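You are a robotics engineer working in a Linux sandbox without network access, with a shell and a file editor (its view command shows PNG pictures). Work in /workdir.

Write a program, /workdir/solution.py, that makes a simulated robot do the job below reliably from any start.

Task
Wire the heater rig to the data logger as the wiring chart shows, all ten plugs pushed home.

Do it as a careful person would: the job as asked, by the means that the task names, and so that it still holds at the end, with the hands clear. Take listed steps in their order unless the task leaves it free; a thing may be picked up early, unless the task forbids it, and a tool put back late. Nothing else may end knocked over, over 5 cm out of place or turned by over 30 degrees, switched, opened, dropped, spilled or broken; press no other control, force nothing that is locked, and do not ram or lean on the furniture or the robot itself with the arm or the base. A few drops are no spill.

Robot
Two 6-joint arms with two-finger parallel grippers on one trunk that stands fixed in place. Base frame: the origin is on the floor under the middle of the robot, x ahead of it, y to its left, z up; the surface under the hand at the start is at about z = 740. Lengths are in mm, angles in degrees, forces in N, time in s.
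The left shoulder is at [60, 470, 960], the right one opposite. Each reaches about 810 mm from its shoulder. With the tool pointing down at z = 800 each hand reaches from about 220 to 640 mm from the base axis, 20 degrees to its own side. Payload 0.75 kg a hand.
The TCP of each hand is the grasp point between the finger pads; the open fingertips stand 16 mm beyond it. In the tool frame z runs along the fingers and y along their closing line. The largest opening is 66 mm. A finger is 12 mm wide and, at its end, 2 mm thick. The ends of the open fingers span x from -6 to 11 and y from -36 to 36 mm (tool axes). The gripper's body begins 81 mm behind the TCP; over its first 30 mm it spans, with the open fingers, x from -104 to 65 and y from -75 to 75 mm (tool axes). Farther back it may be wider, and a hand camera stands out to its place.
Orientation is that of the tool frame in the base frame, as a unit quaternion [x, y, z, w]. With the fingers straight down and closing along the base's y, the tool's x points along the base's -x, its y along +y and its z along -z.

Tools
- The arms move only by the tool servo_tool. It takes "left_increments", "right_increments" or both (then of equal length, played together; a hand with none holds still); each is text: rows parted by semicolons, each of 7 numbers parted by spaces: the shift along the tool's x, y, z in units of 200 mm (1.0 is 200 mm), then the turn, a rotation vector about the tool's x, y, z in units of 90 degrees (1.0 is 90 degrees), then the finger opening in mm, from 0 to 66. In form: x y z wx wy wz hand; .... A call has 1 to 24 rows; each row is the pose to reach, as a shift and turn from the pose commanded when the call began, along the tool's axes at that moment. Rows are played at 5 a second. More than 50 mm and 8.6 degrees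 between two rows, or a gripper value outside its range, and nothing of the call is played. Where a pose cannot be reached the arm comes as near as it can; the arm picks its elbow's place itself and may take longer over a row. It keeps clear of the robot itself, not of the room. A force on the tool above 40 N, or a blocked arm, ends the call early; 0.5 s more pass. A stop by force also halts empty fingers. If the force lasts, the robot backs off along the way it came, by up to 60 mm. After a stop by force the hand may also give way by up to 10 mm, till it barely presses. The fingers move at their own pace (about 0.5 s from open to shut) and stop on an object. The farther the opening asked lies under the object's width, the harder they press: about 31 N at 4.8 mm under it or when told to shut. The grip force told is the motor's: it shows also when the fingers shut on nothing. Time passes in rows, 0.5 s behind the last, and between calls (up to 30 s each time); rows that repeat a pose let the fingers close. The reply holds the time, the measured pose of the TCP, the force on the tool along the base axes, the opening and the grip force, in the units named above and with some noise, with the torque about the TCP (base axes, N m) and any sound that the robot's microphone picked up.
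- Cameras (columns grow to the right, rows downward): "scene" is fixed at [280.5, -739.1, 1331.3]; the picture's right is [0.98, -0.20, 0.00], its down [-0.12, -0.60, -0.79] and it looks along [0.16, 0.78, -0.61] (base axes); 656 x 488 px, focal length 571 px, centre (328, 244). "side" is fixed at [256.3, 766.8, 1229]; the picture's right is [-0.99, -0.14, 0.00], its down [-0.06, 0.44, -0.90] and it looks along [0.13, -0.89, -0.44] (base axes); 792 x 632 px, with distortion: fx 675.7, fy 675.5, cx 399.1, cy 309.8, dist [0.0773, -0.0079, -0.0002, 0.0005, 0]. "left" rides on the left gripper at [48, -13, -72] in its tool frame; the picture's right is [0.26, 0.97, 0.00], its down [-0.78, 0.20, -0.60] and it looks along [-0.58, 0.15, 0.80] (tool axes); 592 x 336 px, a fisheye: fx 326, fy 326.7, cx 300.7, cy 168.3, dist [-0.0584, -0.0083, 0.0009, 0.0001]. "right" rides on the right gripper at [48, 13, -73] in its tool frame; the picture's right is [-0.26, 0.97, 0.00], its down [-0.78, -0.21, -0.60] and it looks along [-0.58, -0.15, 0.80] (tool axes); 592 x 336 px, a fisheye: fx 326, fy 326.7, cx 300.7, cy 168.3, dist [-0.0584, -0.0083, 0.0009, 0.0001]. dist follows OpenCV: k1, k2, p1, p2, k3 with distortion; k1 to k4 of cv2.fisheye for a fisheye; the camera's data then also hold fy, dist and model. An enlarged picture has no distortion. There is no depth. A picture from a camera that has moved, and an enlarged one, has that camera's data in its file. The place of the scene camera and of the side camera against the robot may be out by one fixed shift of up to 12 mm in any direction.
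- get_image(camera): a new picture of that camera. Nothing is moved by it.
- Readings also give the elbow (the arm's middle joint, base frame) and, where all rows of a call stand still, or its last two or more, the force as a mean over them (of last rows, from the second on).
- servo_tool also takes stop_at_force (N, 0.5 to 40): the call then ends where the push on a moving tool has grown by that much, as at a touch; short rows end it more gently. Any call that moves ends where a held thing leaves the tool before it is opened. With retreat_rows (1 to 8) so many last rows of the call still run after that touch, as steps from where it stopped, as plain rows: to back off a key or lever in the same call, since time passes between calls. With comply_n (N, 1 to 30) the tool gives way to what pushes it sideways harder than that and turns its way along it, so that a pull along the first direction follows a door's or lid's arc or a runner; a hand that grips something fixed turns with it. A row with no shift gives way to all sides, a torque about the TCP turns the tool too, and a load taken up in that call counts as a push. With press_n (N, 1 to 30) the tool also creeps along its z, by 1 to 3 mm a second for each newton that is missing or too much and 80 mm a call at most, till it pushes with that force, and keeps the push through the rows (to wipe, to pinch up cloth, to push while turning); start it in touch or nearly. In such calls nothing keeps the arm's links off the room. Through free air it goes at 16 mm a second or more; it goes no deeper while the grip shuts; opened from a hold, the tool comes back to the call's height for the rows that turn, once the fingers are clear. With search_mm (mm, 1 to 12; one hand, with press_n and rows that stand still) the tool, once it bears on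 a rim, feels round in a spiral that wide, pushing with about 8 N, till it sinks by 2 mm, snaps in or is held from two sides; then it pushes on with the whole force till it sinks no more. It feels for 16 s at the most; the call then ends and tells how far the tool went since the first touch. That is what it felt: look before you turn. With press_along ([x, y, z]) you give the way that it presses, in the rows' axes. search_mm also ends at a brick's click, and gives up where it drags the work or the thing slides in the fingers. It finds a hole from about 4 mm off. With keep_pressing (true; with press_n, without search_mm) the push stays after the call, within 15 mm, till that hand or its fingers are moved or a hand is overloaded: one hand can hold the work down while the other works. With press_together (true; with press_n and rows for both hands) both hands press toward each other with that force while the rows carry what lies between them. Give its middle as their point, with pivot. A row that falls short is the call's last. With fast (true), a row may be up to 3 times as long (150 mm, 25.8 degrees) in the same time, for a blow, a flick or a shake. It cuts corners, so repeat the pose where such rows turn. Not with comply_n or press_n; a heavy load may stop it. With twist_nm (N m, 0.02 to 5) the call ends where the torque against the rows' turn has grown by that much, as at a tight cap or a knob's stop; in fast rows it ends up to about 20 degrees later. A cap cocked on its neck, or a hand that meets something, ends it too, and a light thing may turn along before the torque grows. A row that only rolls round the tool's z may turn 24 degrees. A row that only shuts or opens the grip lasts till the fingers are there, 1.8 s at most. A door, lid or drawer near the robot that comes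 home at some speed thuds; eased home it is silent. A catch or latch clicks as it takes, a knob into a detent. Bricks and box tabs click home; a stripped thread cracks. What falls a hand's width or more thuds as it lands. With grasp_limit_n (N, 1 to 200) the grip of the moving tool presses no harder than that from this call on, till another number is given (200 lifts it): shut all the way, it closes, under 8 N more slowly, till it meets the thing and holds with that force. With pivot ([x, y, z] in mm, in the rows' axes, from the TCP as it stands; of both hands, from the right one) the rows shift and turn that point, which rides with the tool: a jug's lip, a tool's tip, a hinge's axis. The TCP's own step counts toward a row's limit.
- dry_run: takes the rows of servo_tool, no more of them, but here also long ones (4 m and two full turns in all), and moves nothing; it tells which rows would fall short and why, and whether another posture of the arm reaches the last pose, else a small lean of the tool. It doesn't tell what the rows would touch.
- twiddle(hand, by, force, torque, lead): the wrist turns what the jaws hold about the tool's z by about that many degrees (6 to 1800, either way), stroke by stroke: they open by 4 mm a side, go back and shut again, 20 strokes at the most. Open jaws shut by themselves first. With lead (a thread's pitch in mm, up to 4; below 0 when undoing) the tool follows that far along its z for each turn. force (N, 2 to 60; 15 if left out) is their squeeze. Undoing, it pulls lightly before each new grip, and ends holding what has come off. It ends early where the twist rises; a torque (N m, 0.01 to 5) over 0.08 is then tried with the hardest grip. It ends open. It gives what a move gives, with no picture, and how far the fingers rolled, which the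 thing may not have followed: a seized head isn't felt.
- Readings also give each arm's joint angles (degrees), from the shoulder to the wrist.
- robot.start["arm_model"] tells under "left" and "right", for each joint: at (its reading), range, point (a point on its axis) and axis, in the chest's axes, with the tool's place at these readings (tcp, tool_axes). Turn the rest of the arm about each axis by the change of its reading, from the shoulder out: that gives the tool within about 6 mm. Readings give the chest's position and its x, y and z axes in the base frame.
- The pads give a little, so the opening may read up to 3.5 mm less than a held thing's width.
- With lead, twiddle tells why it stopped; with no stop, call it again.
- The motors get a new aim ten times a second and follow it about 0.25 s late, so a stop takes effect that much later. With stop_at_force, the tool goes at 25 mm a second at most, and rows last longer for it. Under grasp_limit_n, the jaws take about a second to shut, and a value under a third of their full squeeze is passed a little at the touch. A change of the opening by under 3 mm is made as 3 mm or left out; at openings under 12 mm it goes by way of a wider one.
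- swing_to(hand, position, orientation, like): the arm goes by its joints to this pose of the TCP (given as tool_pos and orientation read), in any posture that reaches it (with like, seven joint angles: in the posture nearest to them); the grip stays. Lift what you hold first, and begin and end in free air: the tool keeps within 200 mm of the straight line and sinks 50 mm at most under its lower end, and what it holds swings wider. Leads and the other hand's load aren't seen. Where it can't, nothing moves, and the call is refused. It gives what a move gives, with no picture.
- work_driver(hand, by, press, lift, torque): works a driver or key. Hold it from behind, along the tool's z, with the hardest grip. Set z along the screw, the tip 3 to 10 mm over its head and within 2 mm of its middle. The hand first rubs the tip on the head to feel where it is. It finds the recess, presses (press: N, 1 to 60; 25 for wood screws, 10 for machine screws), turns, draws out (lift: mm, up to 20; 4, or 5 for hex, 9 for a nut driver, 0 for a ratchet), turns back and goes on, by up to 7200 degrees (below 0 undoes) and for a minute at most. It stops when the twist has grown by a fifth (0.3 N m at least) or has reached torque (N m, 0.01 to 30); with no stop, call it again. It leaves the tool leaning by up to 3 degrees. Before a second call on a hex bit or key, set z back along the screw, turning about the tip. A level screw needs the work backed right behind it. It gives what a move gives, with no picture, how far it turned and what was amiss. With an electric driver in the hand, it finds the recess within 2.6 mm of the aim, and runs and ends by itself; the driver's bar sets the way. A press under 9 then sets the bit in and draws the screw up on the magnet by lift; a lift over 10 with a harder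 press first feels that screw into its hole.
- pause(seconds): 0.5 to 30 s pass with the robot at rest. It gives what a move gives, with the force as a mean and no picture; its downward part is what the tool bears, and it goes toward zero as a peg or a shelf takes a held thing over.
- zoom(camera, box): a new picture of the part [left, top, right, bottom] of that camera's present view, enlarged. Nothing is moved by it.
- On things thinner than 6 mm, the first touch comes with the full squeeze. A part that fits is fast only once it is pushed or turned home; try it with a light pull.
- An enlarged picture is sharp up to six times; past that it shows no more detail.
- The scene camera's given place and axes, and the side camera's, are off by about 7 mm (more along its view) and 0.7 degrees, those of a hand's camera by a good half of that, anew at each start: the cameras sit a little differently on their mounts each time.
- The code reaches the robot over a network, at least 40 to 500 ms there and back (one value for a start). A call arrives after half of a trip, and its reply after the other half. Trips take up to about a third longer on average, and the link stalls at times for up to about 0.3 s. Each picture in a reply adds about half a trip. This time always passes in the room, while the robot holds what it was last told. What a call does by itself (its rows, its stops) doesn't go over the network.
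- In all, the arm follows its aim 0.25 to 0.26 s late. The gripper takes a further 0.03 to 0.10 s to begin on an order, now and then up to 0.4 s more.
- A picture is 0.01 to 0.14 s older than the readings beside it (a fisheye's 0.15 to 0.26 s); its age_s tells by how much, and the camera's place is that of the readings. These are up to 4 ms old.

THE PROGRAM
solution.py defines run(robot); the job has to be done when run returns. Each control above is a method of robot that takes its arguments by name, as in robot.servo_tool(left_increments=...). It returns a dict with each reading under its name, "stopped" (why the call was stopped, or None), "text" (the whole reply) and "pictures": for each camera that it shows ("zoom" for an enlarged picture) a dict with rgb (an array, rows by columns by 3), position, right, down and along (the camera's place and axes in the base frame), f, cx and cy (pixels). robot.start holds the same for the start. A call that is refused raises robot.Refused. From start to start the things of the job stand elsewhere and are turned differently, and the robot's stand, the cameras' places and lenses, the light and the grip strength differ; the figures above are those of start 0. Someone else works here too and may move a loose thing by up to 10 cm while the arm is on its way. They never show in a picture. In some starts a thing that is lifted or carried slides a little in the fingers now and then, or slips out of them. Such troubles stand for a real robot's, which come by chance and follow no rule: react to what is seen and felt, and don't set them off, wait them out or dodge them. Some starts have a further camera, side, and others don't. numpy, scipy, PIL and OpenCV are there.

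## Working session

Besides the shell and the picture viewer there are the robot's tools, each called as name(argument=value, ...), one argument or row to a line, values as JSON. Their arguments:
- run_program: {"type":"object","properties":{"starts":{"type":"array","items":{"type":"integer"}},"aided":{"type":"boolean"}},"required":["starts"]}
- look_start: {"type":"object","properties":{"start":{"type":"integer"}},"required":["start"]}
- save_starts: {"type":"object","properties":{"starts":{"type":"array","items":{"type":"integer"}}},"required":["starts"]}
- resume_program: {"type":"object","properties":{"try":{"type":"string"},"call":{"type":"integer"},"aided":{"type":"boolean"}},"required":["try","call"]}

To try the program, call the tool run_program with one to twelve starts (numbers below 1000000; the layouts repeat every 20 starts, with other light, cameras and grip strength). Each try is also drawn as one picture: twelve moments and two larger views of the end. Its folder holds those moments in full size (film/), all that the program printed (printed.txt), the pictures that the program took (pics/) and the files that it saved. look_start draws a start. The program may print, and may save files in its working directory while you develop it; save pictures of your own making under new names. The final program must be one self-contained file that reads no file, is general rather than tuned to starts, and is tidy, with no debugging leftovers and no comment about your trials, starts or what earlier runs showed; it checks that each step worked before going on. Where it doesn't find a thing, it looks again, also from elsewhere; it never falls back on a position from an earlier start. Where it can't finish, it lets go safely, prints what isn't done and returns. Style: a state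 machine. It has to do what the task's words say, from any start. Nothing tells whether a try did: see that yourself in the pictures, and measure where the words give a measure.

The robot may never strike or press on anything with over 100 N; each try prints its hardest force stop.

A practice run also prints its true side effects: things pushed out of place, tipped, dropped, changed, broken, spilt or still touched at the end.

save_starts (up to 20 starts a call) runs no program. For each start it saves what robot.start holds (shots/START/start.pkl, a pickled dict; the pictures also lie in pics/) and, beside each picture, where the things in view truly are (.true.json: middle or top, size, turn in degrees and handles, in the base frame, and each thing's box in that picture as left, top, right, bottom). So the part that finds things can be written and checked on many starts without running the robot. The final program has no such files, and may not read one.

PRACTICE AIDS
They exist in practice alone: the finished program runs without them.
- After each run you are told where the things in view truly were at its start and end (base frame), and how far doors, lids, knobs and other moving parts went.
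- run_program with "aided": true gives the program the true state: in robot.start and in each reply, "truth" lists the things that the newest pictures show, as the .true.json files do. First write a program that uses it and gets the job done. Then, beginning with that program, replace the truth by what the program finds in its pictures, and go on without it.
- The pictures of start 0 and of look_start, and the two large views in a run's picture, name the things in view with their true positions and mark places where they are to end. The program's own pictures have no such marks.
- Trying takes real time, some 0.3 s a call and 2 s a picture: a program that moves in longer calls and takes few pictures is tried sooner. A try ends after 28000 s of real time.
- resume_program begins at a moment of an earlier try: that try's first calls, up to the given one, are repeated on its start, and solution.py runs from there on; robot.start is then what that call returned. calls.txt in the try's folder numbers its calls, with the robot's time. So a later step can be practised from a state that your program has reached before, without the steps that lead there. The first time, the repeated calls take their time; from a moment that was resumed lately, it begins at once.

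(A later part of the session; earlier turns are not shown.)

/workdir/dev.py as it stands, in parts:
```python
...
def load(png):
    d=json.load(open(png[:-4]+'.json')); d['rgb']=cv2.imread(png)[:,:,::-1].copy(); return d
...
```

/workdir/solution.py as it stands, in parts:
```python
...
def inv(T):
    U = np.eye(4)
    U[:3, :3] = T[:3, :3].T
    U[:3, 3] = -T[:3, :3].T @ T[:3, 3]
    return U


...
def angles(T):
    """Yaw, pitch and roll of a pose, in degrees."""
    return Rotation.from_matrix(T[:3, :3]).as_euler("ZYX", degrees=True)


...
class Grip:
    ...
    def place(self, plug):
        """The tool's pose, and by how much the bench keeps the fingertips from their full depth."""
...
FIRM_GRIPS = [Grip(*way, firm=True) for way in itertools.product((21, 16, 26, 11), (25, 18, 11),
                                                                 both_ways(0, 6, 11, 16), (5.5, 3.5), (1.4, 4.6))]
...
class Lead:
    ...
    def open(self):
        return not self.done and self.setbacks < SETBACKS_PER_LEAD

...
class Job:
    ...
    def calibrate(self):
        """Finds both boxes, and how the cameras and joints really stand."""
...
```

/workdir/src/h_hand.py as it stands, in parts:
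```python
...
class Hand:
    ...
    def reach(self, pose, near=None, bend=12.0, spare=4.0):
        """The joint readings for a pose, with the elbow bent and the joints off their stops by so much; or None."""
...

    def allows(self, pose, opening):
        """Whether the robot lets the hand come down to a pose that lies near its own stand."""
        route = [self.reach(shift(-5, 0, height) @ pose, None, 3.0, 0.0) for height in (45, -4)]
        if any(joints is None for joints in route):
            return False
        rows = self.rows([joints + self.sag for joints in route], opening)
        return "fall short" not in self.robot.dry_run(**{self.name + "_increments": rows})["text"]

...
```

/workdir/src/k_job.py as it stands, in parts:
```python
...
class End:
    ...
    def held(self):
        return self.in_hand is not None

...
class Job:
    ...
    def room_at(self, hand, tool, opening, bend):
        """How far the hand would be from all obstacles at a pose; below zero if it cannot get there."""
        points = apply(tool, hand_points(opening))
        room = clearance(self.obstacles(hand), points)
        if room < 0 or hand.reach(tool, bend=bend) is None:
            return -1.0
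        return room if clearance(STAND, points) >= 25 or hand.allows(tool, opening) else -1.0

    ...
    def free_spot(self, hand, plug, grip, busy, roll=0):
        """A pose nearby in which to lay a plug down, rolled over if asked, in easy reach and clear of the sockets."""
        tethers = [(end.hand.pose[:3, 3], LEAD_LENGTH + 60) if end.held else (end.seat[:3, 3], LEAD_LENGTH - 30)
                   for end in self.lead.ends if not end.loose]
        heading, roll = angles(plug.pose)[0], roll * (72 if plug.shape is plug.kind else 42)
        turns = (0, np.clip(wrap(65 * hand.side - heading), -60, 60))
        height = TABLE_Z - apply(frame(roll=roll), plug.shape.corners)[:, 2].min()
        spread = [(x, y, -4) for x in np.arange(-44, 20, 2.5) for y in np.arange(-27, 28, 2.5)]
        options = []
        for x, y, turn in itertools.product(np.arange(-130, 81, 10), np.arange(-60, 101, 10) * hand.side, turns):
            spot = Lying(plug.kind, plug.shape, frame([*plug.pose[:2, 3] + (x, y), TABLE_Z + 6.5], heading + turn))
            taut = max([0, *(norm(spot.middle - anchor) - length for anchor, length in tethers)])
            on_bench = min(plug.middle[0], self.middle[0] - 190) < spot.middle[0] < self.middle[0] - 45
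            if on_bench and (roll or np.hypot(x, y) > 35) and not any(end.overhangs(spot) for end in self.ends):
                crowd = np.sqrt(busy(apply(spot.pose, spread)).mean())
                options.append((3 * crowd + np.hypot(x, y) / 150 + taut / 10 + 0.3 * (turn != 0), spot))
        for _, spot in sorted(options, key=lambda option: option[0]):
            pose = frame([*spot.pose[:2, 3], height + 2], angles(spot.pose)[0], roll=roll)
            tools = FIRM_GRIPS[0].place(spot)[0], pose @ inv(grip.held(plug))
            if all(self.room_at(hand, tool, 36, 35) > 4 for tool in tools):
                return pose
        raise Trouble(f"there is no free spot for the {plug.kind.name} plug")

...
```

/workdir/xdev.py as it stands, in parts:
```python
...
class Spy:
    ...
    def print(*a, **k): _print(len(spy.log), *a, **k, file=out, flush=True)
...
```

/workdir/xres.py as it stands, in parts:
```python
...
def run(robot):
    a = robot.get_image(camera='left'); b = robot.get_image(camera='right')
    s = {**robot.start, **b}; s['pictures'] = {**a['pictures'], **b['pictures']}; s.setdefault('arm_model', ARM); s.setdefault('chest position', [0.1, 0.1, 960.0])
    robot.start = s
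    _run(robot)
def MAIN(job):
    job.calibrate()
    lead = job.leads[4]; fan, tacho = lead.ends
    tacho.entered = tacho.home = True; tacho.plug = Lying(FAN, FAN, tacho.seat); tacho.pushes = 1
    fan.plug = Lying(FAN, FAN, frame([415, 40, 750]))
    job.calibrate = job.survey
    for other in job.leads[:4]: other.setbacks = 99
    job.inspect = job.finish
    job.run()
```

```bash
cd /workdir && sed -i 's/    fan.plug = Lying(FAN, FAN, frame(\[415, 40, 750\]))/    fan.plug = Lying(FAN, FAN, frame([380, 140, 750])); job.loose[fan.hand] = job.search(fan.hand, [FAN], []); job.withdraw(fan.hand)/' xres.py && grep -c "job.search" xres.py && cat src/*.py xdev.py xres.py > solution.py
```

```text
1
```

resume_program(
  try="025_start201",
  call=124,
)

```text
start 201: the program ran to its end; ended at 366 s after 78 calls; force stops 0; side effects: none; picture: runs/028_start201/film.png
truly, at the start (base frame, mm): thermocouple lead middle [268.0, -32.0, 742.0]; thermocouple plug middle [265.0, 218.0, 746.0], turned 1.0 degrees; thermocouple plug middle [271.0, -281.0, 746.0], turned -179.0 degrees; thermocouple lead middle [332.0, -119.0, 743.0]; thermocouple plug middle [322.0, 130.0, 746.0], turned 0.0 degrees; thermocouple plug middle [376.0, -363.0, 746.0], turned -164.0 degrees; thermocouple lead middle [368.0, -16.0, 742.0]; thermocouple plug middle [382.0, 232.0, 746.0], turned -3.0 degrees; thermocouple plug middle [403.0, -258.0, 746.0], turned -157.0 degrees; heater lead middle [349.0, -209.0, 743.0]; heater plug middle [385.0, 30.0, 746.0], turned 3.0 degrees; heater plug middle [305.0, -451.0, 746.0], turned 171.0 degrees; fan lead middle [461.0, 6.0, 742.0]; fan plug middle [480.0, 255.0, 746.0], turned -4.0 degrees; fan plug middle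 [444.0, -243.0, 746.0], turned 176.0 degrees; wiring chart middle [696.0, -136.0, 906.0], turned -91.0 degrees
truly, at the end (base frame, mm): thermocouple lead middle [268.0, -32.0, 742.0]; thermocouple plug middle [265.0, 218.0, 746.0], turned 1.0 degrees; thermocouple plug middle [271.0, -281.0, 746.0], turned -179.0 degrees; thermocouple lead middle [332.0, -119.0, 743.0]; thermocouple plug middle [322.0, 130.0, 746.0], turned 0.0 degrees; thermocouple plug middle [376.0, -363.0, 746.0], turned -164.0 degrees; thermocouple lead middle [368.0, -16.0, 742.0]; thermocouple plug middle [382.0, 232.0, 746.0], turned -3.0 degrees; thermocouple plug middle [403.0, -258.0, 746.0], turned -157.0 degrees; heater lead middle [355.0, -215.0, 743.0]; heater plug middle [377.0, 5.0, 746.0], turned 30.0 degrees; heater plug middle [305.0, -451.0, 746.0], turned 171.0 degrees; fan lead middle [405.0, -106.0, 756.0]; fan plug middle [473.0, -20.0, 776.0], turned -90.0 degrees; fan plug middle [473.0, -265.0, 776.0], turned -90.0 degrees; wiring chart middle [696.0, -136.0, 906.0], turned -91.0 degrees
home 2 setbacks 0 real s 112
```

```bash
cd /workdir && cut -c1-180 runs/028_start201/trace.txt
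```

```text
0 == calibrate 0 1 
39 == survey 53 6 
39   loose [('b', 396, 41, 748, -2, 0.99)]
39   loose []
39 == fetch 53 6 FAN
41 grip [21, 25, -16, 0, 5.5, 1.4, True, False, False] [396.7  44.1 755.8] [-12.2  29.9 -37.3] 1.24
45 near [397.   44.2 756.9] [-12.1  31.  -37.1]
48 took 13.0
50 == carry 69 7 TACHO
52 == insert 77 7 FAN
54 FAN [-30.5  -5.1   9.1] [ 0.4 -2.6  1. ] [-16.9   0.2  23.4] [-5.3  7.9  1.4]
56 FAN [-14.2   0.6   0.4] [ 0.3 -2.6  0.9] [-16.9   0.2  23.4] [-6.2  7.5  2.2]
58 FAN [-8.  -1.5  1.4] [ 0.3 -2.7  0.9] [-16.9   0.1  23.3] [-6.8  8.1  1.1]
60 FAN [-3.5  0.6 -0.8] [ 0.3 -2.6  0.9] [-16.9   0.1  23.3] [-6.2  8.5  2.4]
63 FAN [4.9 0.2 0.2] [-0.2 -1.7  0.1] [-16.6  -0.1  23.6] [-4.6 -7.  -4.5]
65 FAN [10.4 -0.5  0.1] [-0.5 -0.2 -0.3] [-16.2  -0.3  24. ] [-15.9   3.9  -0.5]
65 == push 98 7 FAN
66   ! heard: snap
67 FAN [13.9 -0.3 -0. ] [-0.3  0.2 -0.2] [-16.1  -0.1  24.2] [-6.5  9.7  2.1]
68   ! stopped in row 6 (left hand): the arm was blocked; the commanded pose is now the measured one
69 FAN [14.  -0.4  0. ] [-0.   0.1 -0.2] [-16.1  -0.   24.2] [-0.7  0.7  1.1]
70 FAN: snapped home
74 == survey 111 8 TACHO
74   loose []
74   loose []
74 == finish 111 8 TACHO
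74 not connected: BASE to CH 2, FIN to CH 3, AIR to CH 1, HEATER to 24 V
```

```bash
cd /workdir && grep -c "arm was blocked" runs/026_start*/trace.txt | tr '\n' ' '; python3 - <<'EOF'
s=open('xres.py').read()
head=s[:s.index('def MAIN')]
open('xflip.py','w').write(head+'''
FORCED = [1]
def MAIN(job):
    job.calibrate()
    job.calibrate = job.survey
    for other in job.leads[:2] + job.leads[3:]: other.setbacks = 99
    job.inspect = job.finish
    real = job.roll_needed
    def roll_needed(end, picture):
        r = real(end, picture); print('roll', end.label, r, end.plug.shape is end.plug.kind, angles(end.plug.pose), end.plug.rating)
        if FORCED and (r == 0) == (len(FORCED) == N): 
            job.lead.setbacks = 4
            return FORCED.pop(0)
        return r
    N = len(FORCED)
    job.roll_needed = roll_needed
    choose = job.choose
    def choose_():
        for lead in job.leads[2:3]: lead.setbacks = max(lead.setbacks, 4)
        return choose()
    job.choose = choose_
    job.run()
''')
EOF
cat src/*.py xdev.py xflip.py > solution.py
```

```text
runs/026_start201/trace.txt:2 runs/026_start210/trace.txt:4 runs/026_start211/trace.txt:2 runs/026_start212/trace.txt:4 runs/026_start213/trace.txt:3 runs/026_start214/trace.txt:1 runs/026_start215/trace.txt:1 runs/026_start216/trace.txt:4 runs/026_start217/trace.txt:2 runs/026_start218/trace.txt:0 runs/026_start219/trace.txt:3 runs/026_start221/trace.txt:4 
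```

resume_program(
  try="025_start204",
  call=1,
)

```text
start 204: the program ran to its end; ended at 283 s after 163 calls; force stops 0; side effects: none; picture: runs/029_start204/film.png
truly, at the start (base frame, mm): thermocouple lead middle [324.0, 25.0, 742.0]; thermocouple plug middle [319.0, 275.0, 746.0], turned 1.0 degrees; thermocouple plug middle [328.0, -224.0, 746.0], turned -179.0 degrees; thermocouple lead middle [356.0, -104.0, 742.0]; thermocouple plug middle [373.0, 145.0, 746.0], turned -4.0 degrees; thermocouple plug middle [340.0, -353.0, 746.0], turned 176.0 degrees; thermocouple lead middle [419.0, 21.0, 742.0]; thermocouple plug middle [428.0, 269.0, 746.0], turned -10.0 degrees; thermocouple plug middle [414.0, -228.0, 746.0], turned 178.0 degrees; heater lead middle [440.0, -73.0, 742.0]; heater plug middle [438.0, 175.0, 746.0], turned 4.0 degrees; heater plug middle [443.0, -321.0, 746.0], turned -179.0 degrees; fan lead middle [493.0, -62.0, 742.0]; fan plug middle [509.0, 187.0, 746.0], turned -3.0 degrees; fan plug middle [479.0, -312.0, 746.0], turned 177.0 degrees
truly, at the end (base frame, mm): thermocouple lead middle [324.0, 25.0, 742.0]; thermocouple plug middle [319.0, 275.0, 746.0], turned 1.0 degrees; thermocouple plug middle [328.0, -224.0, 746.0], turned -179.0 degrees; thermocouple lead middle [356.0, -104.0, 742.0]; thermocouple plug middle [373.0, 145.0, 746.0], turned -4.0 degrees; thermocouple plug middle [340.0, -353.0, 746.0], turned 176.0 degrees; thermocouple lead middle [401.0, 38.0, 755.0]; thermocouple plug middle [522.0, 120.0, 776.0], turned -90.0 degrees; thermocouple plug middle [522.0, -80.0, 776.0], turned -90.0 degrees; heater lead middle [440.0, -73.0, 742.0]; heater plug middle [438.0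, 175.0, 746.0], turned 4.0 degrees; heater plug middle [443.0, -321.0, 746.0], turned -179.0 degrees; fan lead middle [493.0, -62.0, 742.0]; fan plug middle [509.0, 187.0, 746.0], turned -3.0 degrees; fan plug middle [479.0, -312.0, 746.0], turned 177.0 degrees; antistatic foam pad middle [370.0, -720.0, 810.0]
home 2 setbacks 0 real s 320
```

```bash
cd /workdir && cut -c1-180 runs/029_start204/trace.txt
```

```text
0 == calibrate 0 1 
36 == survey 49 5 
46   loose [('y', 423, 266, 743, 80, 1.41), ('y', 369, 142, 747, 87, 1.41), ('y', 316, 273, 748, 93, 1.34), ('r', 434, 175, 747, 94, 1.45), ('b', 506, 185, 747, 87, 1.34)]
46   loose [('y', 410, -227, 749, -92, 1.41), ('y', 337, -352, 747, -93, 1.4), ('y', 324, -224, 747, -89, 1.09), ('r', 439, -322, 745, -89, 1.34), ('b', 476, -310, 746, -93, 1.37)]
46 == choose 71 11 
46 connecting AIR to CH 1
46 == fetch 71 11 CH 1
48 roll CH 1 0 True [-91.9   0.6  -2.3] 1.418421052631579
48 grip [41.5, 15, -24, 0, 3.5, -0.5, False, True, False] [ 409.5 -226.6  747.3] [-91.9   0.6  -2.3] 1.42
48 spot [ 399.  -253.6  755.4] [-91.9   0.   72. ]
51 near [ 410.2 -225.7  746.3] [-91.6  -0.1  -0.2]
56 took 5.9
66 == fetch 137 13 CH 1
74 roll CH 1 0 True [47.2  7.5 -5.2] 1.444736842105263
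74 grip [21, 25, -6, 0, 5.5, 1.4, True, False, False] [ 370.  -308.5  750.6] [47.2  7.5 -5.2] 1.44
78 near [ 369.8 -308.3  750.3] [47.1  9.3 -5.9]
81 took 23.7
83 == pair 165 17 AIR
96 == fetch 198 21 AIR
98 roll AIR 0 True [83.5  0.8  1.5] 1.2552631578947366
98 grip [21, 11, 0, 0, 5.5, 4.6, True, False, False] [373.8  24.  747.1] [83.5  0.8  1.5] 1.26
101 near [374.7  24.2 747.2] [83.7  0.1  0. ]
106 took 23.7
108 == carry 220 23 AIR
110 == insert 232 23 CH 1
112 CH 1 [-31.5   0.1   6.4] [-0.1 -0.4 -0.3] [-15.9  -0.   22.8] [-5.6 -5.6  1.3]
114 CH 1 [-11.9  -1.9  -0.3] [-0.1 -0.3 -0.4] [-15.8  -0.   22.9] [-5.1 -4.5  1.5]
116 CH 1 [-8.5  1.2 -0.1] [-0.1 -0.2 -0.3] [-15.8  -0.1  22.9] [-4.7 -5.6  0.5]
118 CH 1 [-4.9  0.2  0.3] [-0.1 -0.3 -0.3] [-15.8  -0.1  22.9] [-5.8 -6.6  1.5]
121 CH 1 [ 5.  -0.1 -0.2] [-0.1 -0.2 -0.4] [-15.8  -0.   22.9] [-10.5  -2.7   0. ]
123 CH 1 [ 7.3 -0.1 -0.5] [-0.2  0.  -0.3] [-15.8  -0.1  23. ] [-18.   -3.9   1.3]
123 == push 254 24 CH 1
125 CH 1 [ 8.  -0.2 -0.4] [-0.2 -0.  -0.3] [-15.7  -0.1  22.9] [-6.5 -5.9  1.4]
127 CH 1 [10.2 -0.1 -0.5] [-0.1 -0.  -0.2] [-15.7  -0.   22.9] [-11.7 -11.    6. ]
128   ! heard: snap
128   ! stopped in row 7 (right hand): the arm was blocked; the commanded pose is now the measured one
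129 CH 1 [13.   0.  -0.5] [-0.1  0.  -0.1] [-15.7  -0.   22.9] [-0.2  0.7  1.4]
130   ! stopped in row 6 (right hand): the arm was blocked; the commanded pose is now the measured one
131 CH 1 [12.9  0.  -0.4] [-0.2  0.1 -0.1] [-15.6  -0.1  22.9] [1.4 1.4 0.3]
132 CH 1: snapped home
136 == carry 277 24 AIR
137 == insert 282 24 AIR
139 AIR [-30.8   0.5   5.3] [  0.2 -14.4   0.5] [-17.8   0.1  22.5] [-6.   4.8  0.9]
141 AIR [-14.2  -0.4   0.5] [  0.2 -14.3   0.5] [-17.7   0.1  22.5] [-3.   2.1  0.4]
143 AIR [-7.9 -2.1 -0.4] [  0.2 -14.2   0.5] [-17.7   0.1  22.4] [-6.6  5.8  0.7]
145 AIR [-4.4 -0.2 -0.3] [  0.2 -14.2   0.4] [-17.7   0.1  22.5] [-5.9  5.5  1.2]
148 AIR [3.8 0.1 0.1] [  0.1 -13.3   0.4] [-17.5   0.1  22.8] [-10.2   2.4  -0.3]
150 AIR [ 8.7  0.2 -0.3] [ -0.  -12.5   0.3] [-17.4   0.   23.2] [-5.  -7.4  3.5]
150 == push 304 25 AIR
151   ! heard: snap
152 AIR [11.3 -0.  -0.1] [ -0.4 -10.1   0.1] [-16.8  -0.1  24. ] [-6.9  5.7  2.8]
154 AIR [12.7  0.2  0. ] [-0.1 -9.4  0. ] [-16.5  -0.   24.2] [10.4 -6.8 -2.2]
155 AIR: snapped home
159 == survey 319 25 AIR
159   loose [('r', 434, 175, 747, 94, 1.45), ('b', 506, 185, 747, 87, 1.34), ('y', 370, 143, 746, 86, 1.45), ('y', 315, 274, 745, 91, 1.42)]
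159   loose [('r', 439, -322, 745, -89, 1.34), ('b', 476, -310, 746, -93, 1.37), ('y', 336, -353, 746, -94, 1.32), ('y', 324, -223, 746, -88, 1.13)]
159 == finish 319 25 AIR
159 not connected: BASE to CH 2, FIN to CH 3, HEATER to 24 V, FAN to TACHO
```

View /workdir/runs/029_start204/film.png

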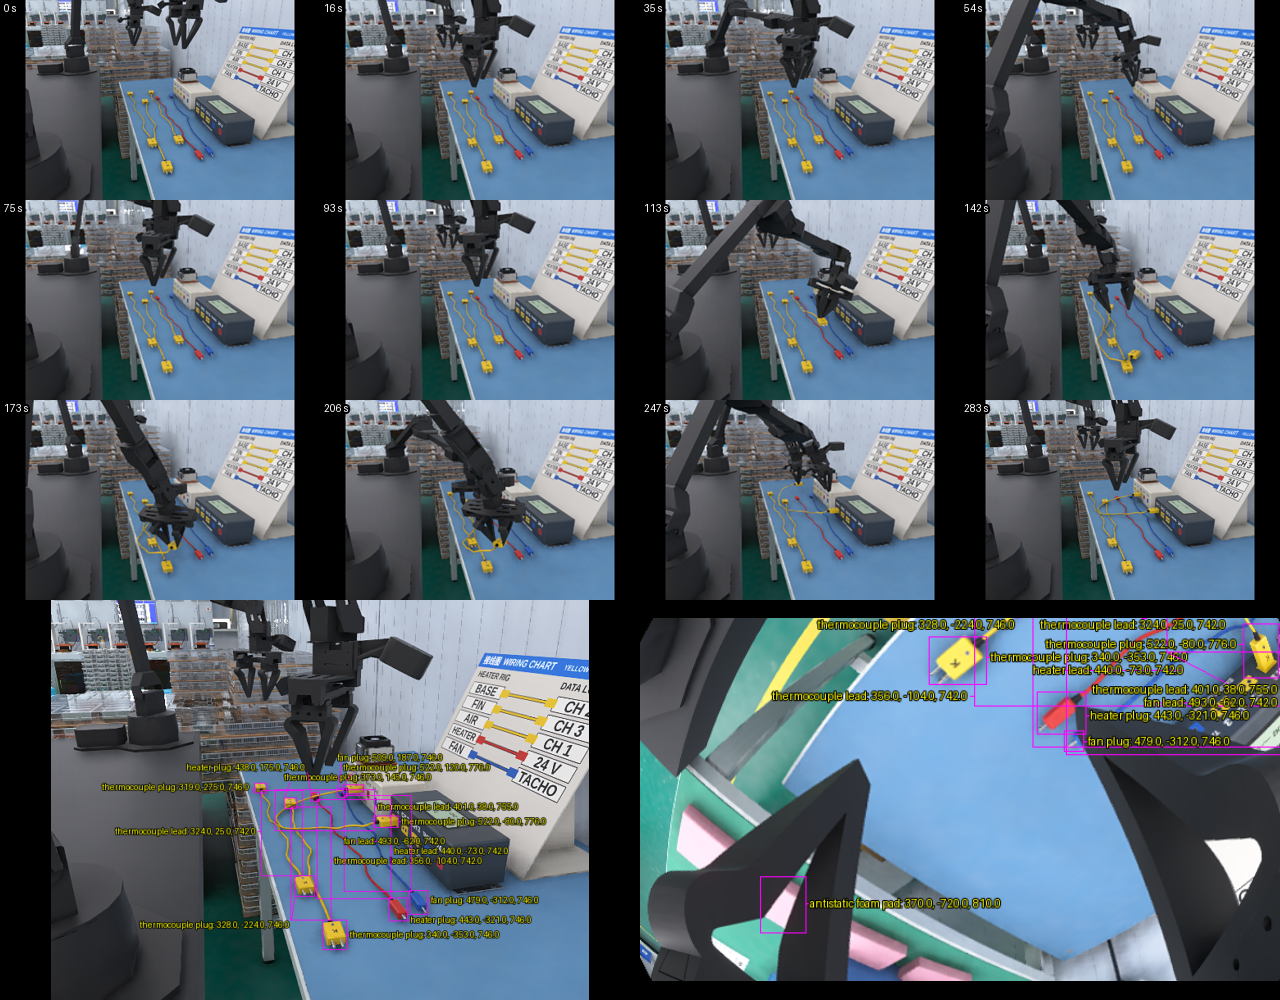

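```bash
cd /workdir && export OMP_NUM_THREADS=1 OPENBLAS_NUM_THREADS=1; cat lg.py; python3 - <<'EOF'
import pickle,numpy as np
from scipy.spatial.transform import Rotation as R
np.set_printoptions(precision=0,suppress=True,linewidth=200)
start,log=pickle.load(open('runs/029_start204/log.pkl','rb'))
for i in range(48,75):
    n,k,r=log[i]
    if 'right_tool_pos' in r:
        M=R.from_quat(r['right_orientation']).as_matrix()
        print(i+1,n,r['clock'],np.array(r['right_tool_pos']),'z',M[:,2]*100,'y',M[:,1]*100,np.array(r['right_joint angles']),r['right_finger_gap'],np.array(r['right_wrist_force']),r.get('heard'))
EOF
```

```text
import pickle,sys,numpy as np
s,l=pickle.load(open(f'/workdir/runs/{sys.argv[1]}/log.pkl','rb'))
for i in range(int(sys.argv[2])-1,min(len(l),int(sys.argv[3]))):
    n,k,r=l[i]
    if n=='servo_tool':
      for a in k:
        if 'increments' not in a: continue
        h=a.split('_')[0]; R=np.array([[float(x) for x in q.split()] for q in k[a].split(';')])
        print(i+1,h[0],len(R),np.round(R[-1,:3]*200).astype(int),np.round(R[-1,3:6]*90).astype(int),r[h+'_tool_pos'],np.round(r[h+'_wrist_force']).astype(int),r[h+'_finger_gap'],np.round(np.delete(r[h+'_joint angles'],2)).astype(int),(r['stopped'] or '')[:40])
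49 servo_tool 101.5 [ 430. -200.  803.] z [-35. -26. -90.] y [ 93.  -2. -36.] [ 36.  51.   0.  62.  -0.  92. 125.] 14.1 [-7. -6.  1.] None
50 servo_tool 103.1 [ 422. -200.  779.] z [-36. -27. -89.] y [ 93.  -3. -37.] [ 37.  53.   0.  64.   0.  90. 125.] 14.1 [1. 0. 2.] None
52 servo_tool 104.7 [ 422. -200.  765.] z [-37. -28. -89.] y [ 93.  -4. -37.] [ 37.  55.   0.  63.  -0.  89. 126.] 14.1 [-8. -6.  2.] None
53 servo_tool 105.6 [ 421. -200.  767.] z [-36. -28. -89.] y [ 93.  -2. -37.] [ 37.  54.   0.  64.  -0.  89. 125.] 14.1 [ 8.  5. -4.] None
54 servo_tool 107.0 [ 419. -200.  759.] z [-37. -28. -89.] y [ 93.  -3. -38.] [ 37.  55.   0.  64.  -0.  88. 125.] 14.1 [-7. -5.  6.] None
55 servo_tool 108.0 [ 419. -200.  759.] z [-37. -28. -89.] y [ 93.  -3. -38.] [ 37.  55.   0.  64.  -0.  88. 125.] 14.1 [-5. -4.  8.] None
56 servo_tool 109.3 [ 419. -200.  758.] z [-37. -28. -89.] y [ 93.  -3. -38.] [ 37.  55.   0.  64.  -0.  88. 125.] 5.9 [-7. -4.  2.] None
57 servo_tool 110.9 [ 430. -199.  778.] z [-37. -28. -88.] y [ 92.  -3. -38.] [ 36.  55.   0.  60.  -0.  93. 125.] 5.9 [-1.  1. -4.] None
58 servo_tool 112.7 [ 430. -200.  819.] z [-37. -28. -89.] y [ 93.  -3. -38.] [ 36.  51.   0.  60.  -0.  97. 125.] 5.9 [-1.  0. -4.] None
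59 servo_tool 118.0 [ 418. -200.  822.] z [  4. -69. -72.] y [-55.  59. -60.] [ 50.  51.   0.  66. -29.  97.  21.] 5.9 [ 6.  7. -4.] None
60 servo_tool 123.4 [ 403. -200.  824.] z [ 55. -64. -54.] y [-51. -77.  39.] [ 60.  42.   0.  92. -54.  80. -71.] 5.9 [ 3.  6. -3.] None
61 servo_tool 128.0 [ 389. -203.  824.] z [ 73. -24. -64.] y [65. -2. 76.] [  60.   28.    0.  117.  -73.   52. -146.] 5.9 [ 3.  6. -4.] None
62 servo_tool 129.6 [ 390. -200.  785.] z [ 73. -25. -63.] y [65. -0. 76.] [  60.   35.    0.  116.  -77.   51. -140.] 5.9 [-2. -4.  3.] None
63 servo_tool 131.2 [ 390. -198.  765.] z [ 73. -23. -64.] y [66. -1. 75.] [  60.   38.    0.  115.  -79.   50. -137.] 5.9 [ 0. -2.  2.] None
64 servo_tool 132.5 [ 389. -197.  764.] z [ 73. -23. -65.] y [66. -1. 75.] [  60.   38.    0.  115.  -79.   49. -137.] 15.9 [-1. -3.  1.] None
65 servo_tool 134.5 [ 367. -196.  786.] z [ 73. -22. -65.] y [66. -1. 75.] [  63.   33.    0.  118.  -76.   51. -138.] 16.3 [ 2.  4. -5.] None
66 servo_tool 136.5 [ 301. -194.  826.] z [ 73. -22. -65.] y [66. -2. 75.] [  74.   24.    0.  124.  -66.   57. -139.] 16.3 [ 2.  3. -4.] None
67 servo_tool 141.9 [ 351. -214.  865.] z [ 13. -46. -88.] y [-92. -38.   7.] [ 53.  26.   0.  97. -23.  77. -52.] 65.9 [ 1.  2. -2.] None
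68 servo_tool 147.3 [ 395. -228.  901.] z [-30.  14. -94.] y [22. 97.  7.] [28. 24.  0. 90. 16. 79. 36.] 65.9 [ 7.  4. -2.] None
69 servo_tool 151.1 [ 421. -236.  924.] z [  2.  48. -88.] y [100.   0.   2.] [ 21.  12.   0. 107.  33.  54.  93.] 65.9 [ 6.  2. -0.] None
71 servo_tool 154.8 [ 392. -288.  985.] z [  2.  47. -88.] y [100.  -0.   2.] [ 15.  -0.   0. 110.  30.  65.  93.] 65.9 [4. 2. 0.] None
73 servo_tool 157.5 [ 391. -311.  923.] z [ -0.  47. -88.] y [100.   1.   0.] [ 11.   4.   0. 117.  33.  58.  83.] 65.9 [-0.  1.  3.] None
75 servo_tool 164.1 [ 367. -308.  816.] z [ 27.  15. -95.] y [-69.  72.  -8.] [ 28.   9.   0. 134.   1.  19. -18.] 35.9 [1. 0. 3.] None
```

```bash
cd /workdir && python3 - <<'EOF'
def sub(p, a, b):
    s=open('src/'+p).read(); assert s.count(a)==1,(p,a,s.count(a)); open('src/'+p,'w').write(s.replace(a,b))
sub('k_job.py','''            tools = FIRM_GRIPS[0].place(spot)[0], pose @ inv(grip.held(plug))
            if all(self.room_at(hand, tool, 36, 35) > 4 for tool in tools):
                return pose
''','''            laying = pose @ inv(grip.held(plug))
            if all(self.room_at(hand, tool, 36, 35) > 4 for tool in (FIRM_GRIPS[0].place(spot)[0], laying)):
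                if not hand.winds(grip.place(plug)[0], laying):
                    return pose
''')
sub('h_hand.py','''    def allows(self''','''    def winds(self, first, second):
        """Whether the wrist would have to turn the long way round between two poses, which twists a held cable."""
        start, stop = (self.reach(pose, None, 3.0, 0.0) for pose in (first, second))
        return start is None or stop is None or abs(stop[-1] - start[-1]) > 180

    def allows(self''')
EOF
python3 - <<'EOF'
s=open('/workdir/xres.py').read()
head=s[:s.index('def MAIN')]
open('/workdir/xflip.py','w').write(head+'''
QUARTERS = 2
def MAIN(job):
    job.calibrate()
    job.calibrate = job.survey
    for other in job.leads[:2] + job.leads[3:]: other.setbacks = 99
    job.inspect = job.finish
    real = job.roll_needed; state = dict(done=False)
    def roll_needed(end, picture):
        r = real(end, picture); flat = end.plug.shape is end.plug.kind
        print('roll', end.label, r, 'flat' if flat else 'on side', angles(end.plug.pose), end.plug.rating)
        if not state['done']:
            job.lead.setbacks = 4
            if flat and r == 0: return 1 if len(end.poor_grips) % 2 else -1
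            if not flat and QUARTERS == 2: return -r
            state['done'] = True; print('harness done')
        return r
    job.roll_needed = roll_needed
    choose = job.choose
    def choose_():
        for lead in job.leads[2:3]: lead.setbacks = max(lead.setbacks, 4)
        return choose()
    job.choose = choose_
    job.run()
''')
EOF
cat src/*.py xdev.py xflip.py > solution.py; python3 -c "import solution"
```

```text
(no output)
```

resume_program(
  try="025_start204",
  call=1,
)

```text
start 204: the program ran to its end; ended at 560 s after 489 calls; force stops 4, the hardest at 40 N; side effects: none; picture: runs/030_start204/film.png
truly, at the start (base frame, mm): thermocouple lead middle [324.0, 25.0, 742.0]; thermocouple plug middle [319.0, 275.0, 746.0], turned 1.0 degrees; thermocouple plug middle [328.0, -224.0, 746.0], turned -179.0 degrees; thermocouple lead middle [356.0, -104.0, 742.0]; thermocouple plug middle [373.0, 145.0, 746.0], turned -4.0 degrees; thermocouple plug middle [340.0, -353.0, 746.0], turned 176.0 degrees; thermocouple lead middle [419.0, 21.0, 742.0]; thermocouple plug middle [428.0, 269.0, 746.0], turned -10.0 degrees; thermocouple plug middle [414.0, -228.0, 746.0], turned 178.0 degrees; heater lead middle [440.0, -73.0, 742.0]; heater plug middle [438.0, 175.0, 746.0], turned 4.0 degrees; heater plug middle [443.0, -321.0, 746.0], turned -179.0 degrees; fan lead middle [493.0, -62.0, 742.0]; fan plug middle [509.0, 187.0, 746.0], turned -3.0 degrees; fan plug middle [479.0, -312.0, 746.0], turned 177.0 degrees
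truly, at the end (base frame, mm): thermocouple lead middle [324.0, 25.0, 742.0]; thermocouple plug middle [319.0, 275.0, 746.0], turned 1.0 degrees; thermocouple plug middle [328.0, -224.0, 746.0], turned -179.0 degrees; thermocouple lead middle [355.0, -104.0, 742.0]; thermocouple plug middle [373.0, 145.0, 746.0], turned -4.0 degrees; thermocouple plug middle [340.0, -353.0, 746.0], turned 176.0 degrees; thermocouple lead middle [334.0, -250.0, 748.0]; thermocouple plug middle [377.0, -12.0, 747.0], turned -13.0 degrees; thermocouple plug middle [375.0, -374.0, 746.0], turned -7.0 degrees; heater lead middle [441.0, -74.0, 742.0]; heater plug middle [438.0, 173.0, 746.0], turned 5.0 degrees; heater plug middle [443.0, -322.0, 746.0], turned -179.0 degrees; fan lead middle [493.0, -62.0, 742.0]; fan plug middle [509.0, 187.0, 746.0], turned -3.0 degrees; fan plug middle [479.0, -312.0, 746.0], turned 177.0 degrees; antistatic foam pad middle [370.0, -720.0, 810.0]
home 0 setbacks 62 real s 422
```

```bash
cd /workdir && d=$(ls -d runs/*_start204 | tail -1); echo $d; grep -vE "^[0-9]+ (CH 1|AIR) \[" $d/trace.txt | cut -c1-160
```

```text
runs/030_start204
0 == calibrate 0 0 
36 == survey 44 4 
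46   loose [('y', 371, 143, 746, 87, 1.4), ('y', 424, 267, 745, 81, 1.38), ('y', 318, 272, 747, 93, 1.32), ('r', 435, 175, 746, 94, 1.45), ('b', 507, 185, 747, 
46   loose [('y', 410, -227, 749, -92, 1.4), ('y', 337, -353, 747, -93, 1.37), ('y', 324, -224, 747, -89, 1.1), ('r', 439, -322, 745, -89, 1.34), ('b', 476, -31
46 == choose 62 10 
46 connecting AIR to CH 1
46 == fetch 62 10 CH 1
48 roll CH 1 0 flat [-91.9   0.4  -2. ] 1.4236842105263157
48 grip [41.5, 15, 32, 0, 3.5, -0.5, False, True, False] [ 409.6 -227.2  747.1] [-91.9   0.4  -2. ] 1.42
48 fetch: there is no free spot for the yellow plug
48 == recover 68 13 CH 1
51 == fetch 72 13 CH 1
53 roll CH 1 0 flat [-91.8  -0.5  -1.9] 1.418421052631579
53 grip [42.5, 0, -24, 180, 3.5, -0.5, False, True, False] [ 409.5 -227.3  746.8] [-91.8  -0.5  -1.9] 1.42
53 fetch: there is no free spot for the yellow plug
53 == recover 80 18 CH 1
56 == fetch 84 18 CH 1
58 roll CH 1 0 flat [-91.8   0.   -1.8] 1.4236842105263157
58 grip [44.5, 0, 28, 0, 3.5, -0.5, False, True, False] [ 409.8 -227.7  747.2] [-91.8   0.   -1.8] 1.42
58 fetch: there is no free spot for the yellow plug
58 == recover 90 22 CH 1
61 == fetch 95 22 CH 1
63 roll CH 1 0 flat [-92.    0.2  -1.9] 1.418421052631579
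63 grip [40.5, -12, -24, 180, 3.5, -0.5, False, True, False] [ 410.5 -227.3  747.3] [-92.    0.2  -1.9] 1.42
63 fetch: there is no free spot for the yellow plug
63 == recover 103 27 CH 1
66 == fetch 108 27 CH 1
68 roll CH 1 0 flat [-91.8  -0.1  -2.1] 1.4236842105263157
68 grip [42.5, 0, 28, 180, 3.5, -0.5, False, True, False] [ 409.7 -227.6  747.2] [-91.8  -0.1  -2.1] 1.42
68 spot [ 389.2 -254.6  755.4] [-91.8   0.  -72. ]
73 near [ 410.2 -226.6  746.6] [-91.9  -0.   -0. ]
76 took 5.2
82   ! stopped in row 4 (right hand): the force on the tool passed its limit at 40 N (the readings are from after the stop); the commanded pose is now the measu
82 fetch: stopped in row 4 (right hand): the force on the tool passed its limit at 40 N (the readings are from after the stop); the commanded pose is now the me
82 == recover 139 29 CH 1
85   ! stopped in row 5 (right hand): the force on the tool passed its limit at 40 N (the readings are from after the stop); the commanded pose is now the measu
85 recover: stopped in row 5 (right hand): the force on the tool passed its limit at 40 N (the readings are from after the stop); the commanded pose is now the 
85 == recover 141 29 CH 1
91 == fetch 146 30 CH 1
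93 roll CH 1 0 flat [-96.1  -0.2  -2.2] 1.4236842105263157
93 grip [41.5, 15, -24, 0, 3.5, -0.5, False, True, False] [ 375.8 -239.5  746.9] [-96.1  -0.2  -2.2] 1.42
196 spot [ 434.  -286.4  755.4] [-65.   0.  72.]
199 near [ 376.6 -238.7  747.1] [-96.1  -0.1  -0.3]
203 took 5.5
204 fetch: the right hand has no clear way to [ 407. -252.  784.]
204 == recover 173 35 CH 1
210 == fetch 179 35 CH 1
212 roll CH 1 0 flat [-94.5  -0.5  -0.5] 1.4342105263157894
212 grip [40.5, -12, 24, 180, 3.5, -0.5, False, True, False] [ 387.4 -240.1  747.4] [-94.5  -0.5  -0.5] 1.43
212 spot [ 376.  -257.   755.4] [-94.5   0.  -72. ]
216 near [ 387.3 -239.5  746.5] [-94.6  -0.1  -0.4]
219 took 6.3
225   ! stopped in row 6 (right hand): the force on the tool passed its limit at 40 N (the readings are from after the stop); the commanded pose is now the meas
225 fetch: stopped in row 6 (right hand): the force on the tool passed its limit at 40 N (the readings are from after the stop); the commanded pose is now the m
225 == recover 208 37 CH 1
231 == fetch 213 37 CH 1
233 roll CH 1 0 flat [-96.9  -0.9  -2.4] 1.4289473684210527
233 grip [44.5, 0, -24, 0, 3.5, -0.5, False, True, False] [ 361.9 -239.2  746.8] [-96.9  -0.9  -2.4] 1.43
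256 spot [ 389.8 -256.1  755.4] [-65.   0.  72.]
263 fetch: the yellow plug is not where it was
263 == recover 227 40 CH 1
268 == fetch 232 40 CH 1
270 roll CH 1 0 flat [-97.1  -0.7  -1.5] 1.4342105263157894
270 grip [41.5, 15, 28, 0, 3.5, -0.5, False, True, False] [ 362.3 -239.7  747.4] [-97.1  -0.7  -1.5] 1.43
270 fetch: there is no free spot for the yellow plug
270 == recover 238 43 CH 1
273 == fetch 242 44 CH 1
275 roll CH 1 0 flat [-96.9  -0.7  -1.6] 1.4289473684210527
275 grip [42.5, 0, -24, 180, 3.5, -0.5, False, True, False] [ 361.8 -239.5  747.3] [-96.9  -0.7  -1.6] 1.43
275 fetch: there is no free spot for the yellow plug
275 == recover 250 48 CH 1
278 == fetch 254 48 CH 1
280 roll CH 1 0 flat [-97.   -0.3  -1.6] 1.4342105263157894
280 grip [40.5, -12, 24, 180, 3.5, -0.5, False, True, False] [ 362.1 -239.4  747.6] [-97.   -0.3  -1.6] 1.43
280 spot [ 380.  -266.3  755.4] [-97.   0. -72.]
284 near [ 362.6 -238.6  746.6] [-96.9  -0.   -0.3]
289 took 6.3
295   ! stopped in row 4 (right hand): the force on the tool passed its limit at 40 N (the readings are from after the stop); the commanded pose is now the meas
295 fetch: stopped in row 4 (right hand): the force on the tool passed its limit at 40 N (the readings are from after the stop); the commanded pose is now the m
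295 == recover 283 50 CH 1
301 == fetch 288 51 CH 1
303 roll CH 1 0 flat [-96.   -0.7  -1.9] 1.4342105263157894
303 grip [44.5, 0, -24, 0, 3.5, -0.5, False, True, False] [ 374.2 -249.2  747.1] [-96.   -0.7  -1.9] 1.43
326 spot [ 392.4 -346.1  755.4] [-96.  -0.  72.]
329 near [ 374.7 -249.1  746.8] [-95.8  -0.3   0.1]
332 took 5.5
340   ! right hand out of reach, approached as far as the arm can: row 5 (row 5: the arm would meet the robot's body; short by 7.0 mm and 0.0 degrees)
340 fetch: the right hand did not get where it was sent
340 == recover 350 52 CH 1
343   ! right hand out of reach, approached as far as the arm can: row 1 (row 1: the arm would meet the robot's body; short by 5.0 mm and 0.0 degrees)
343 recover: the right hand did not get where it was sent
343 == recover 351 53 CH 1
346   ! right hand out of reach, approached as far as the arm can: row 1 (row 1: the arm would meet the robot's body; short by 6.0 mm and 0.0 degrees)
346 recover: the right hand did not get where it was sent
346 == recover 353 53 CH 1
349   ! right hand out of reach, approached as far as the arm can: row 1 (row 1: the arm would meet the robot's body; short by 5.0 mm and 0.0 degrees)
349 recover: the right hand did not get where it was sent
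349 == recover 354 53 CH 1
352   ! right hand out of reach, approached as far as the arm can: row 1 (row 1: the arm would meet the robot's body; short by 7.0 mm and 0.0 degrees)
352 recover: the right hand did not get where it was sent
352 == recover 356 53 CH 1
355   ! right hand out of reach, approached as far as the arm can: row 1 (row 1: the arm would meet the robot's body; short by 5.0 mm and 0.0 degrees)
355 recover: the right hand did not get where it was sent
355 == recover 357 53 CH 1
358   ! right hand out of reach, approached as far as the arm can: row 1 (row 1: the arm would meet the robot's body; short by 6.0 mm and 0.0 degrees)
358 recover: the right hand did not get where it was sent
358 == recover 359 53 CH 1
361   ! right hand out of reach, approached as far as the arm can: row 1 (row 1: the arm would meet the robot's body; short by 6.0 mm and 0.0 degrees)
361 recover: the right hand did not get where it was sent
361 == recover 361 53 CH 1
364   ! right hand out of reach, approached as far as the arm can: row 1 (row 1: the arm would meet the robot's body; short by 6.0 mm and 0.0 degrees)
364 recover: the right hand did not get where it was sent
364 == recover 362 53 CH 1
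367   ! right hand out of reach, approached as far as the arm can: row 1 (row 1: the arm would meet the robot's body; short by 7.0 mm and 0.0 degrees)
367 recover: the right hand did not get where it was sent
367 == recover 364 53 CH 1
370   ! right hand out of reach, approached as far as the arm can: row 1 (row 1: the arm would meet the robot's body; short by 5.0 mm and 0.0 degrees)
370 recover: the right hand did not get where it was sent
370 == recover 365 53 CH 1
373   ! right hand out of reach, approached as far as the arm can: row 1 (row 1: the arm would meet the robot's body; short by 5.0 mm and 0.0 degrees)
373 recover: the right hand did not get where it was sent
373 == recover 366 53 CH 1
376   ! right hand out of reach, approached as far as the arm can: row 1 (row 1: the arm would meet the robot's body; short by 4.0 mm and 0.0 degrees)
376 recover: the right hand did not get where it was sent
376 == recover 368 53 CH 1
379   ! right hand out of reach, approached as far as the arm can: row 1 (row 1: the arm would meet the robot's body; short by 5.0 mm and 0.0 degrees)
379 recover: the right hand did not get where it was sent
379 == recover 369 53 CH 1
382   ! right hand out of reach, approached as far as the arm can: row 1 (row 1: the arm would meet the robot's body; short by 5.0 mm and 0.0 degrees)
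382 recover: the right hand did not get where it was sent
382 == recover 371 53 CH 1
385   ! right hand out of reach, approached as far as the arm can: row 1 (row 1: the arm would meet the robot's body; short by 6.0 mm and 0.0 degrees)
385 recover: the right hand did not get where it was sent
385 == recover 372 53 CH 1
388   ! right hand out of reach, approached as far as the arm can: row 1 (row 1: the arm would meet the robot's body; short by 5.0 mm and 0.0 degrees)
388 recover: the right hand did not get where it was sent
388 == recover 374 53 CH 1
391   ! right hand out of reach, approached as far as the arm can: row 1 (row 1: the arm would meet the robot's body; short by 5.0 mm and 0.0 degrees)
391 recover: the right hand did not get where it was sent
391 == recover 375 53 CH 1
394   ! right hand out of reach, approached as far as the arm can: row 1 (row 1: the arm would meet the robot's body; short by 5.0 mm and 0.0 degrees)
394 recover: the right hand did not get where it was sent
394 == recover 377 53 CH 1
397   ! right hand out of reach, approached as far as the arm can: row 1 (row 1: the arm would meet the robot's body; short by 5.0 mm and 0.0 degrees)
397 recover: the right hand did not get where it was sent
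397 == recover 378 53 CH 1
400   ! right hand out of reach, approached as far as the arm can: row 1 (row 1: the arm would meet the robot's body; short by 7.0 mm and 0.0 degrees)
400 recover: the right hand did not get where it was sent
400 == recover 380 53 CH 1
403   ! right hand out of reach, approached as far as the arm can: row 1 (row 1: the arm would meet the robot's body; short by 6.0 mm and 0.0 degrees)
403 recover: the right hand did not get where it was sent
403 == recover 381 53 CH 1
406   ! right hand out of reach, approached as far as the arm can: row 1 (row 1: the arm would meet the robot's body; short by 6.0 mm and 0.0 degrees)
406 recover: the right hand did not get where it was sent
406 == recover 383 53 CH 1
409   ! right hand out of reach, approached as far as the arm can: row 1 (row 1: the arm would meet the robot's body; short by 5.0 mm and 0.0 degrees)
409 recover: the right hand did not get where it was sent
409 == recover 384 53 CH 1
412   ! right hand out of reach, approached as far as the arm can: row 1 (row 1: the arm would meet the robot's body; short by 6.0 mm and 0.0 degrees)
412 recover: the right hand did not get where it was sent
412 == recover 385 53 CH 1
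415   ! right hand out of reach, approached as far as the arm can: row 1 (row 1: the arm would meet the robot's body; short by 4.0 mm and 0.0 degrees)
415 recover: the right hand did not get where it was sent
415 == recover 387 53 CH 1
418   ! right hand out of reach, approached as far as the arm can: row 1 (row 1: the arm would meet the robot's body; short by 6.0 mm and 0.0 degrees)
418 recover: the right hand did not get where it was sent
418 == recover 388 53 CH 1
421   ! right hand out of reach, approached as far as the arm can: row 1 (row 1: the arm would meet the robot's body; short by 4.0 mm and 0.0 degrees)
421 recover: the right hand did not get where it was sent
421 == recover 390 53 CH 1
424   ! right hand out of reach, approached as far as the arm can: row 1 (row 1: the arm would meet the robot's body; short by 6.0 mm and 0.0 degrees)
424 recover: the right hand did not get where it was sent
424 == recover 391 53 CH 1
427   ! right hand out of reach, approached as far as the arm can: row 1 (row 1: the arm would meet the robot's body; short by 5.0 mm and 0.0 degrees)
427 recover: the right hand did not get where it was sent
427 == recover 393 53 CH 1
430   ! right hand out of reach, approached as far as the arm can: row 1 (row 1: the arm would meet the robot's body; short by 6.0 mm and 0.0 degrees)
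430 recover: the right hand did not get where it was sent
430 == recover 394 53 CH 1
433   ! right hand out of reach, approached as far as the arm can: row 1 (row 1: the arm would meet the robot's body; short by 5.0 mm and 0.0 degrees)
433 recover: the right hand did not get where it was sent
433 == recover 396 53 CH 1
436   ! right hand out of reach, approached as far as the arm can: row 1 (row 1: the arm would meet the robot's body; short by 6.0 mm and 0.0 degrees)
436 recover: the right hand did not get where it was sent
436 == recover 397 53 CH 1
439   ! right hand out of reach, approached as far as the arm can: row 1 (row 1: the arm would meet the robot's body; short by 5.0 mm and 0.0 degrees)
439 recover: the right hand did not get where it was sent
439 == recover 398 53 CH 1
442   ! right hand out of reach, approached as far as the arm can: row 1 (row 1: the arm would meet the robot's body; short by 5.0 mm and 0.0 degrees)
442 recover: the right hand did not get where it was sent
442 == recover 400 53 CH 1
445   ! right hand out of reach, approached as far as the arm can: row 1 (row 1: the arm would meet the robot's body; short by 5.0 mm and 0.0 degrees)
445 recover: the right hand did not get where it was sent
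445 == recover 401 53 CH 1
448   ! right hand out of reach, approached as far as the arm can: row 1 (row 1: the arm would meet the robot's body; short by 5.0 mm and 0.0 degrees)
448 recover: the right hand did not get where it was sent
448 == recover 403 53 CH 1
451   ! right hand out of reach, approached as far as the arm can: row 1 (row 1: the arm would meet the robot's body; short by 5.0 mm and 0.0 degrees)
451 recover: the right hand did not get where it was sent
451 == recover 404 53 CH 1
454   ! right hand out of reach, approached as far as the arm can: row 1 (row 1: the arm would meet the robot's body; short by 5.0 mm and 0.0 degrees)
454 recover: the right hand did not get where it was sent
454 == recover 406 53 CH 1
457   ! right hand out of reach, approached as far as the arm can: row 1 (row 1: the arm would meet the robot's body; short by 5.0 mm and 0.0 degrees)
457 recover: the right hand did not get where it was sent
457 == recover 407 53 CH 1
460   ! right hand out of reach, approached as far as the arm can: row 1 (row 1: the arm would meet the robot's body; short by 6.0 mm and 0.0 degrees)
460 recover: the right hand did not get where it was sent
460 == recover 409 53 CH 1
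463   ! right hand out of reach, approached as far as the arm can: row 1 (row 1: the arm would meet the robot's body; short by 7.0 mm and 0.0 degrees)
463 recover: the right hand did not get where it was sent
463 == recover 410 53 CH 1
466   ! right hand out of reach, approached as far as the arm can: row 1 (row 1: the arm would meet the robot's body; short by 6.0 mm and 0.0 degrees)
466 recover: the right hand did not get where it was sent
466 == recover 412 53 CH 1
469   ! right hand out of reach, approached as far as the arm can: row 1 (row 1: the arm would meet the robot's body; short by 6.0 mm and 0.0 degrees)
469 recover: the right hand did not get where it was sent
469 == recover 413 53 CH 1
472   ! right hand out of reach, approached as far as the arm can: row 1 (row 1: the arm would meet the robot's body; short by 7.0 mm and 0.0 degrees)
472 recover: the right hand did not get where it was sent
472 == recover 415 53 CH 1
475   ! right hand out of reach, approached as far as the arm can: row 1 (row 1: the arm would meet the robot's body; short by 7.0 mm and 0.0 degrees)
475 recover: the right hand did not get where it was sent
475 == recover 416 53 CH 1
478   ! right hand out of reach, approached as far as the arm can: row 1 (row 1: the arm would meet the robot's body; short by 5.0 mm and 0.0 degrees)
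478 recover: the right hand did not get where it was sent
478 == recover 417 53 CH 1
481   ! right hand out of reach, approached as far as the arm can: row 1 (row 1: the arm would meet the robot's body; short by 6.0 mm and 0.0 degrees)
481 recover: the right hand did not get where it was sent
481 == recover 419 53 CH 1
484   ! right hand out of reach, approached as far as the arm can: row 1 (row 1: the arm would meet the robot's body; short by 7.0 mm and 0.0 degrees)
484 recover: the right hand did not get where it was sent
484 == recover 420 53 CH 1
485 == finish 421 53 CH 1
485 not connected: BASE to CH 2, FIN to CH 3, CH 1 to AIR, HEATER to 24 V, FAN to TACHO
487   ! right hand out of reach, approached as far as the arm can: row 1 (row 1: the arm would meet the robot's body; short by 6.0 mm and 0.0 degrees)
487 finish: the right hand did not get where it was sent
```

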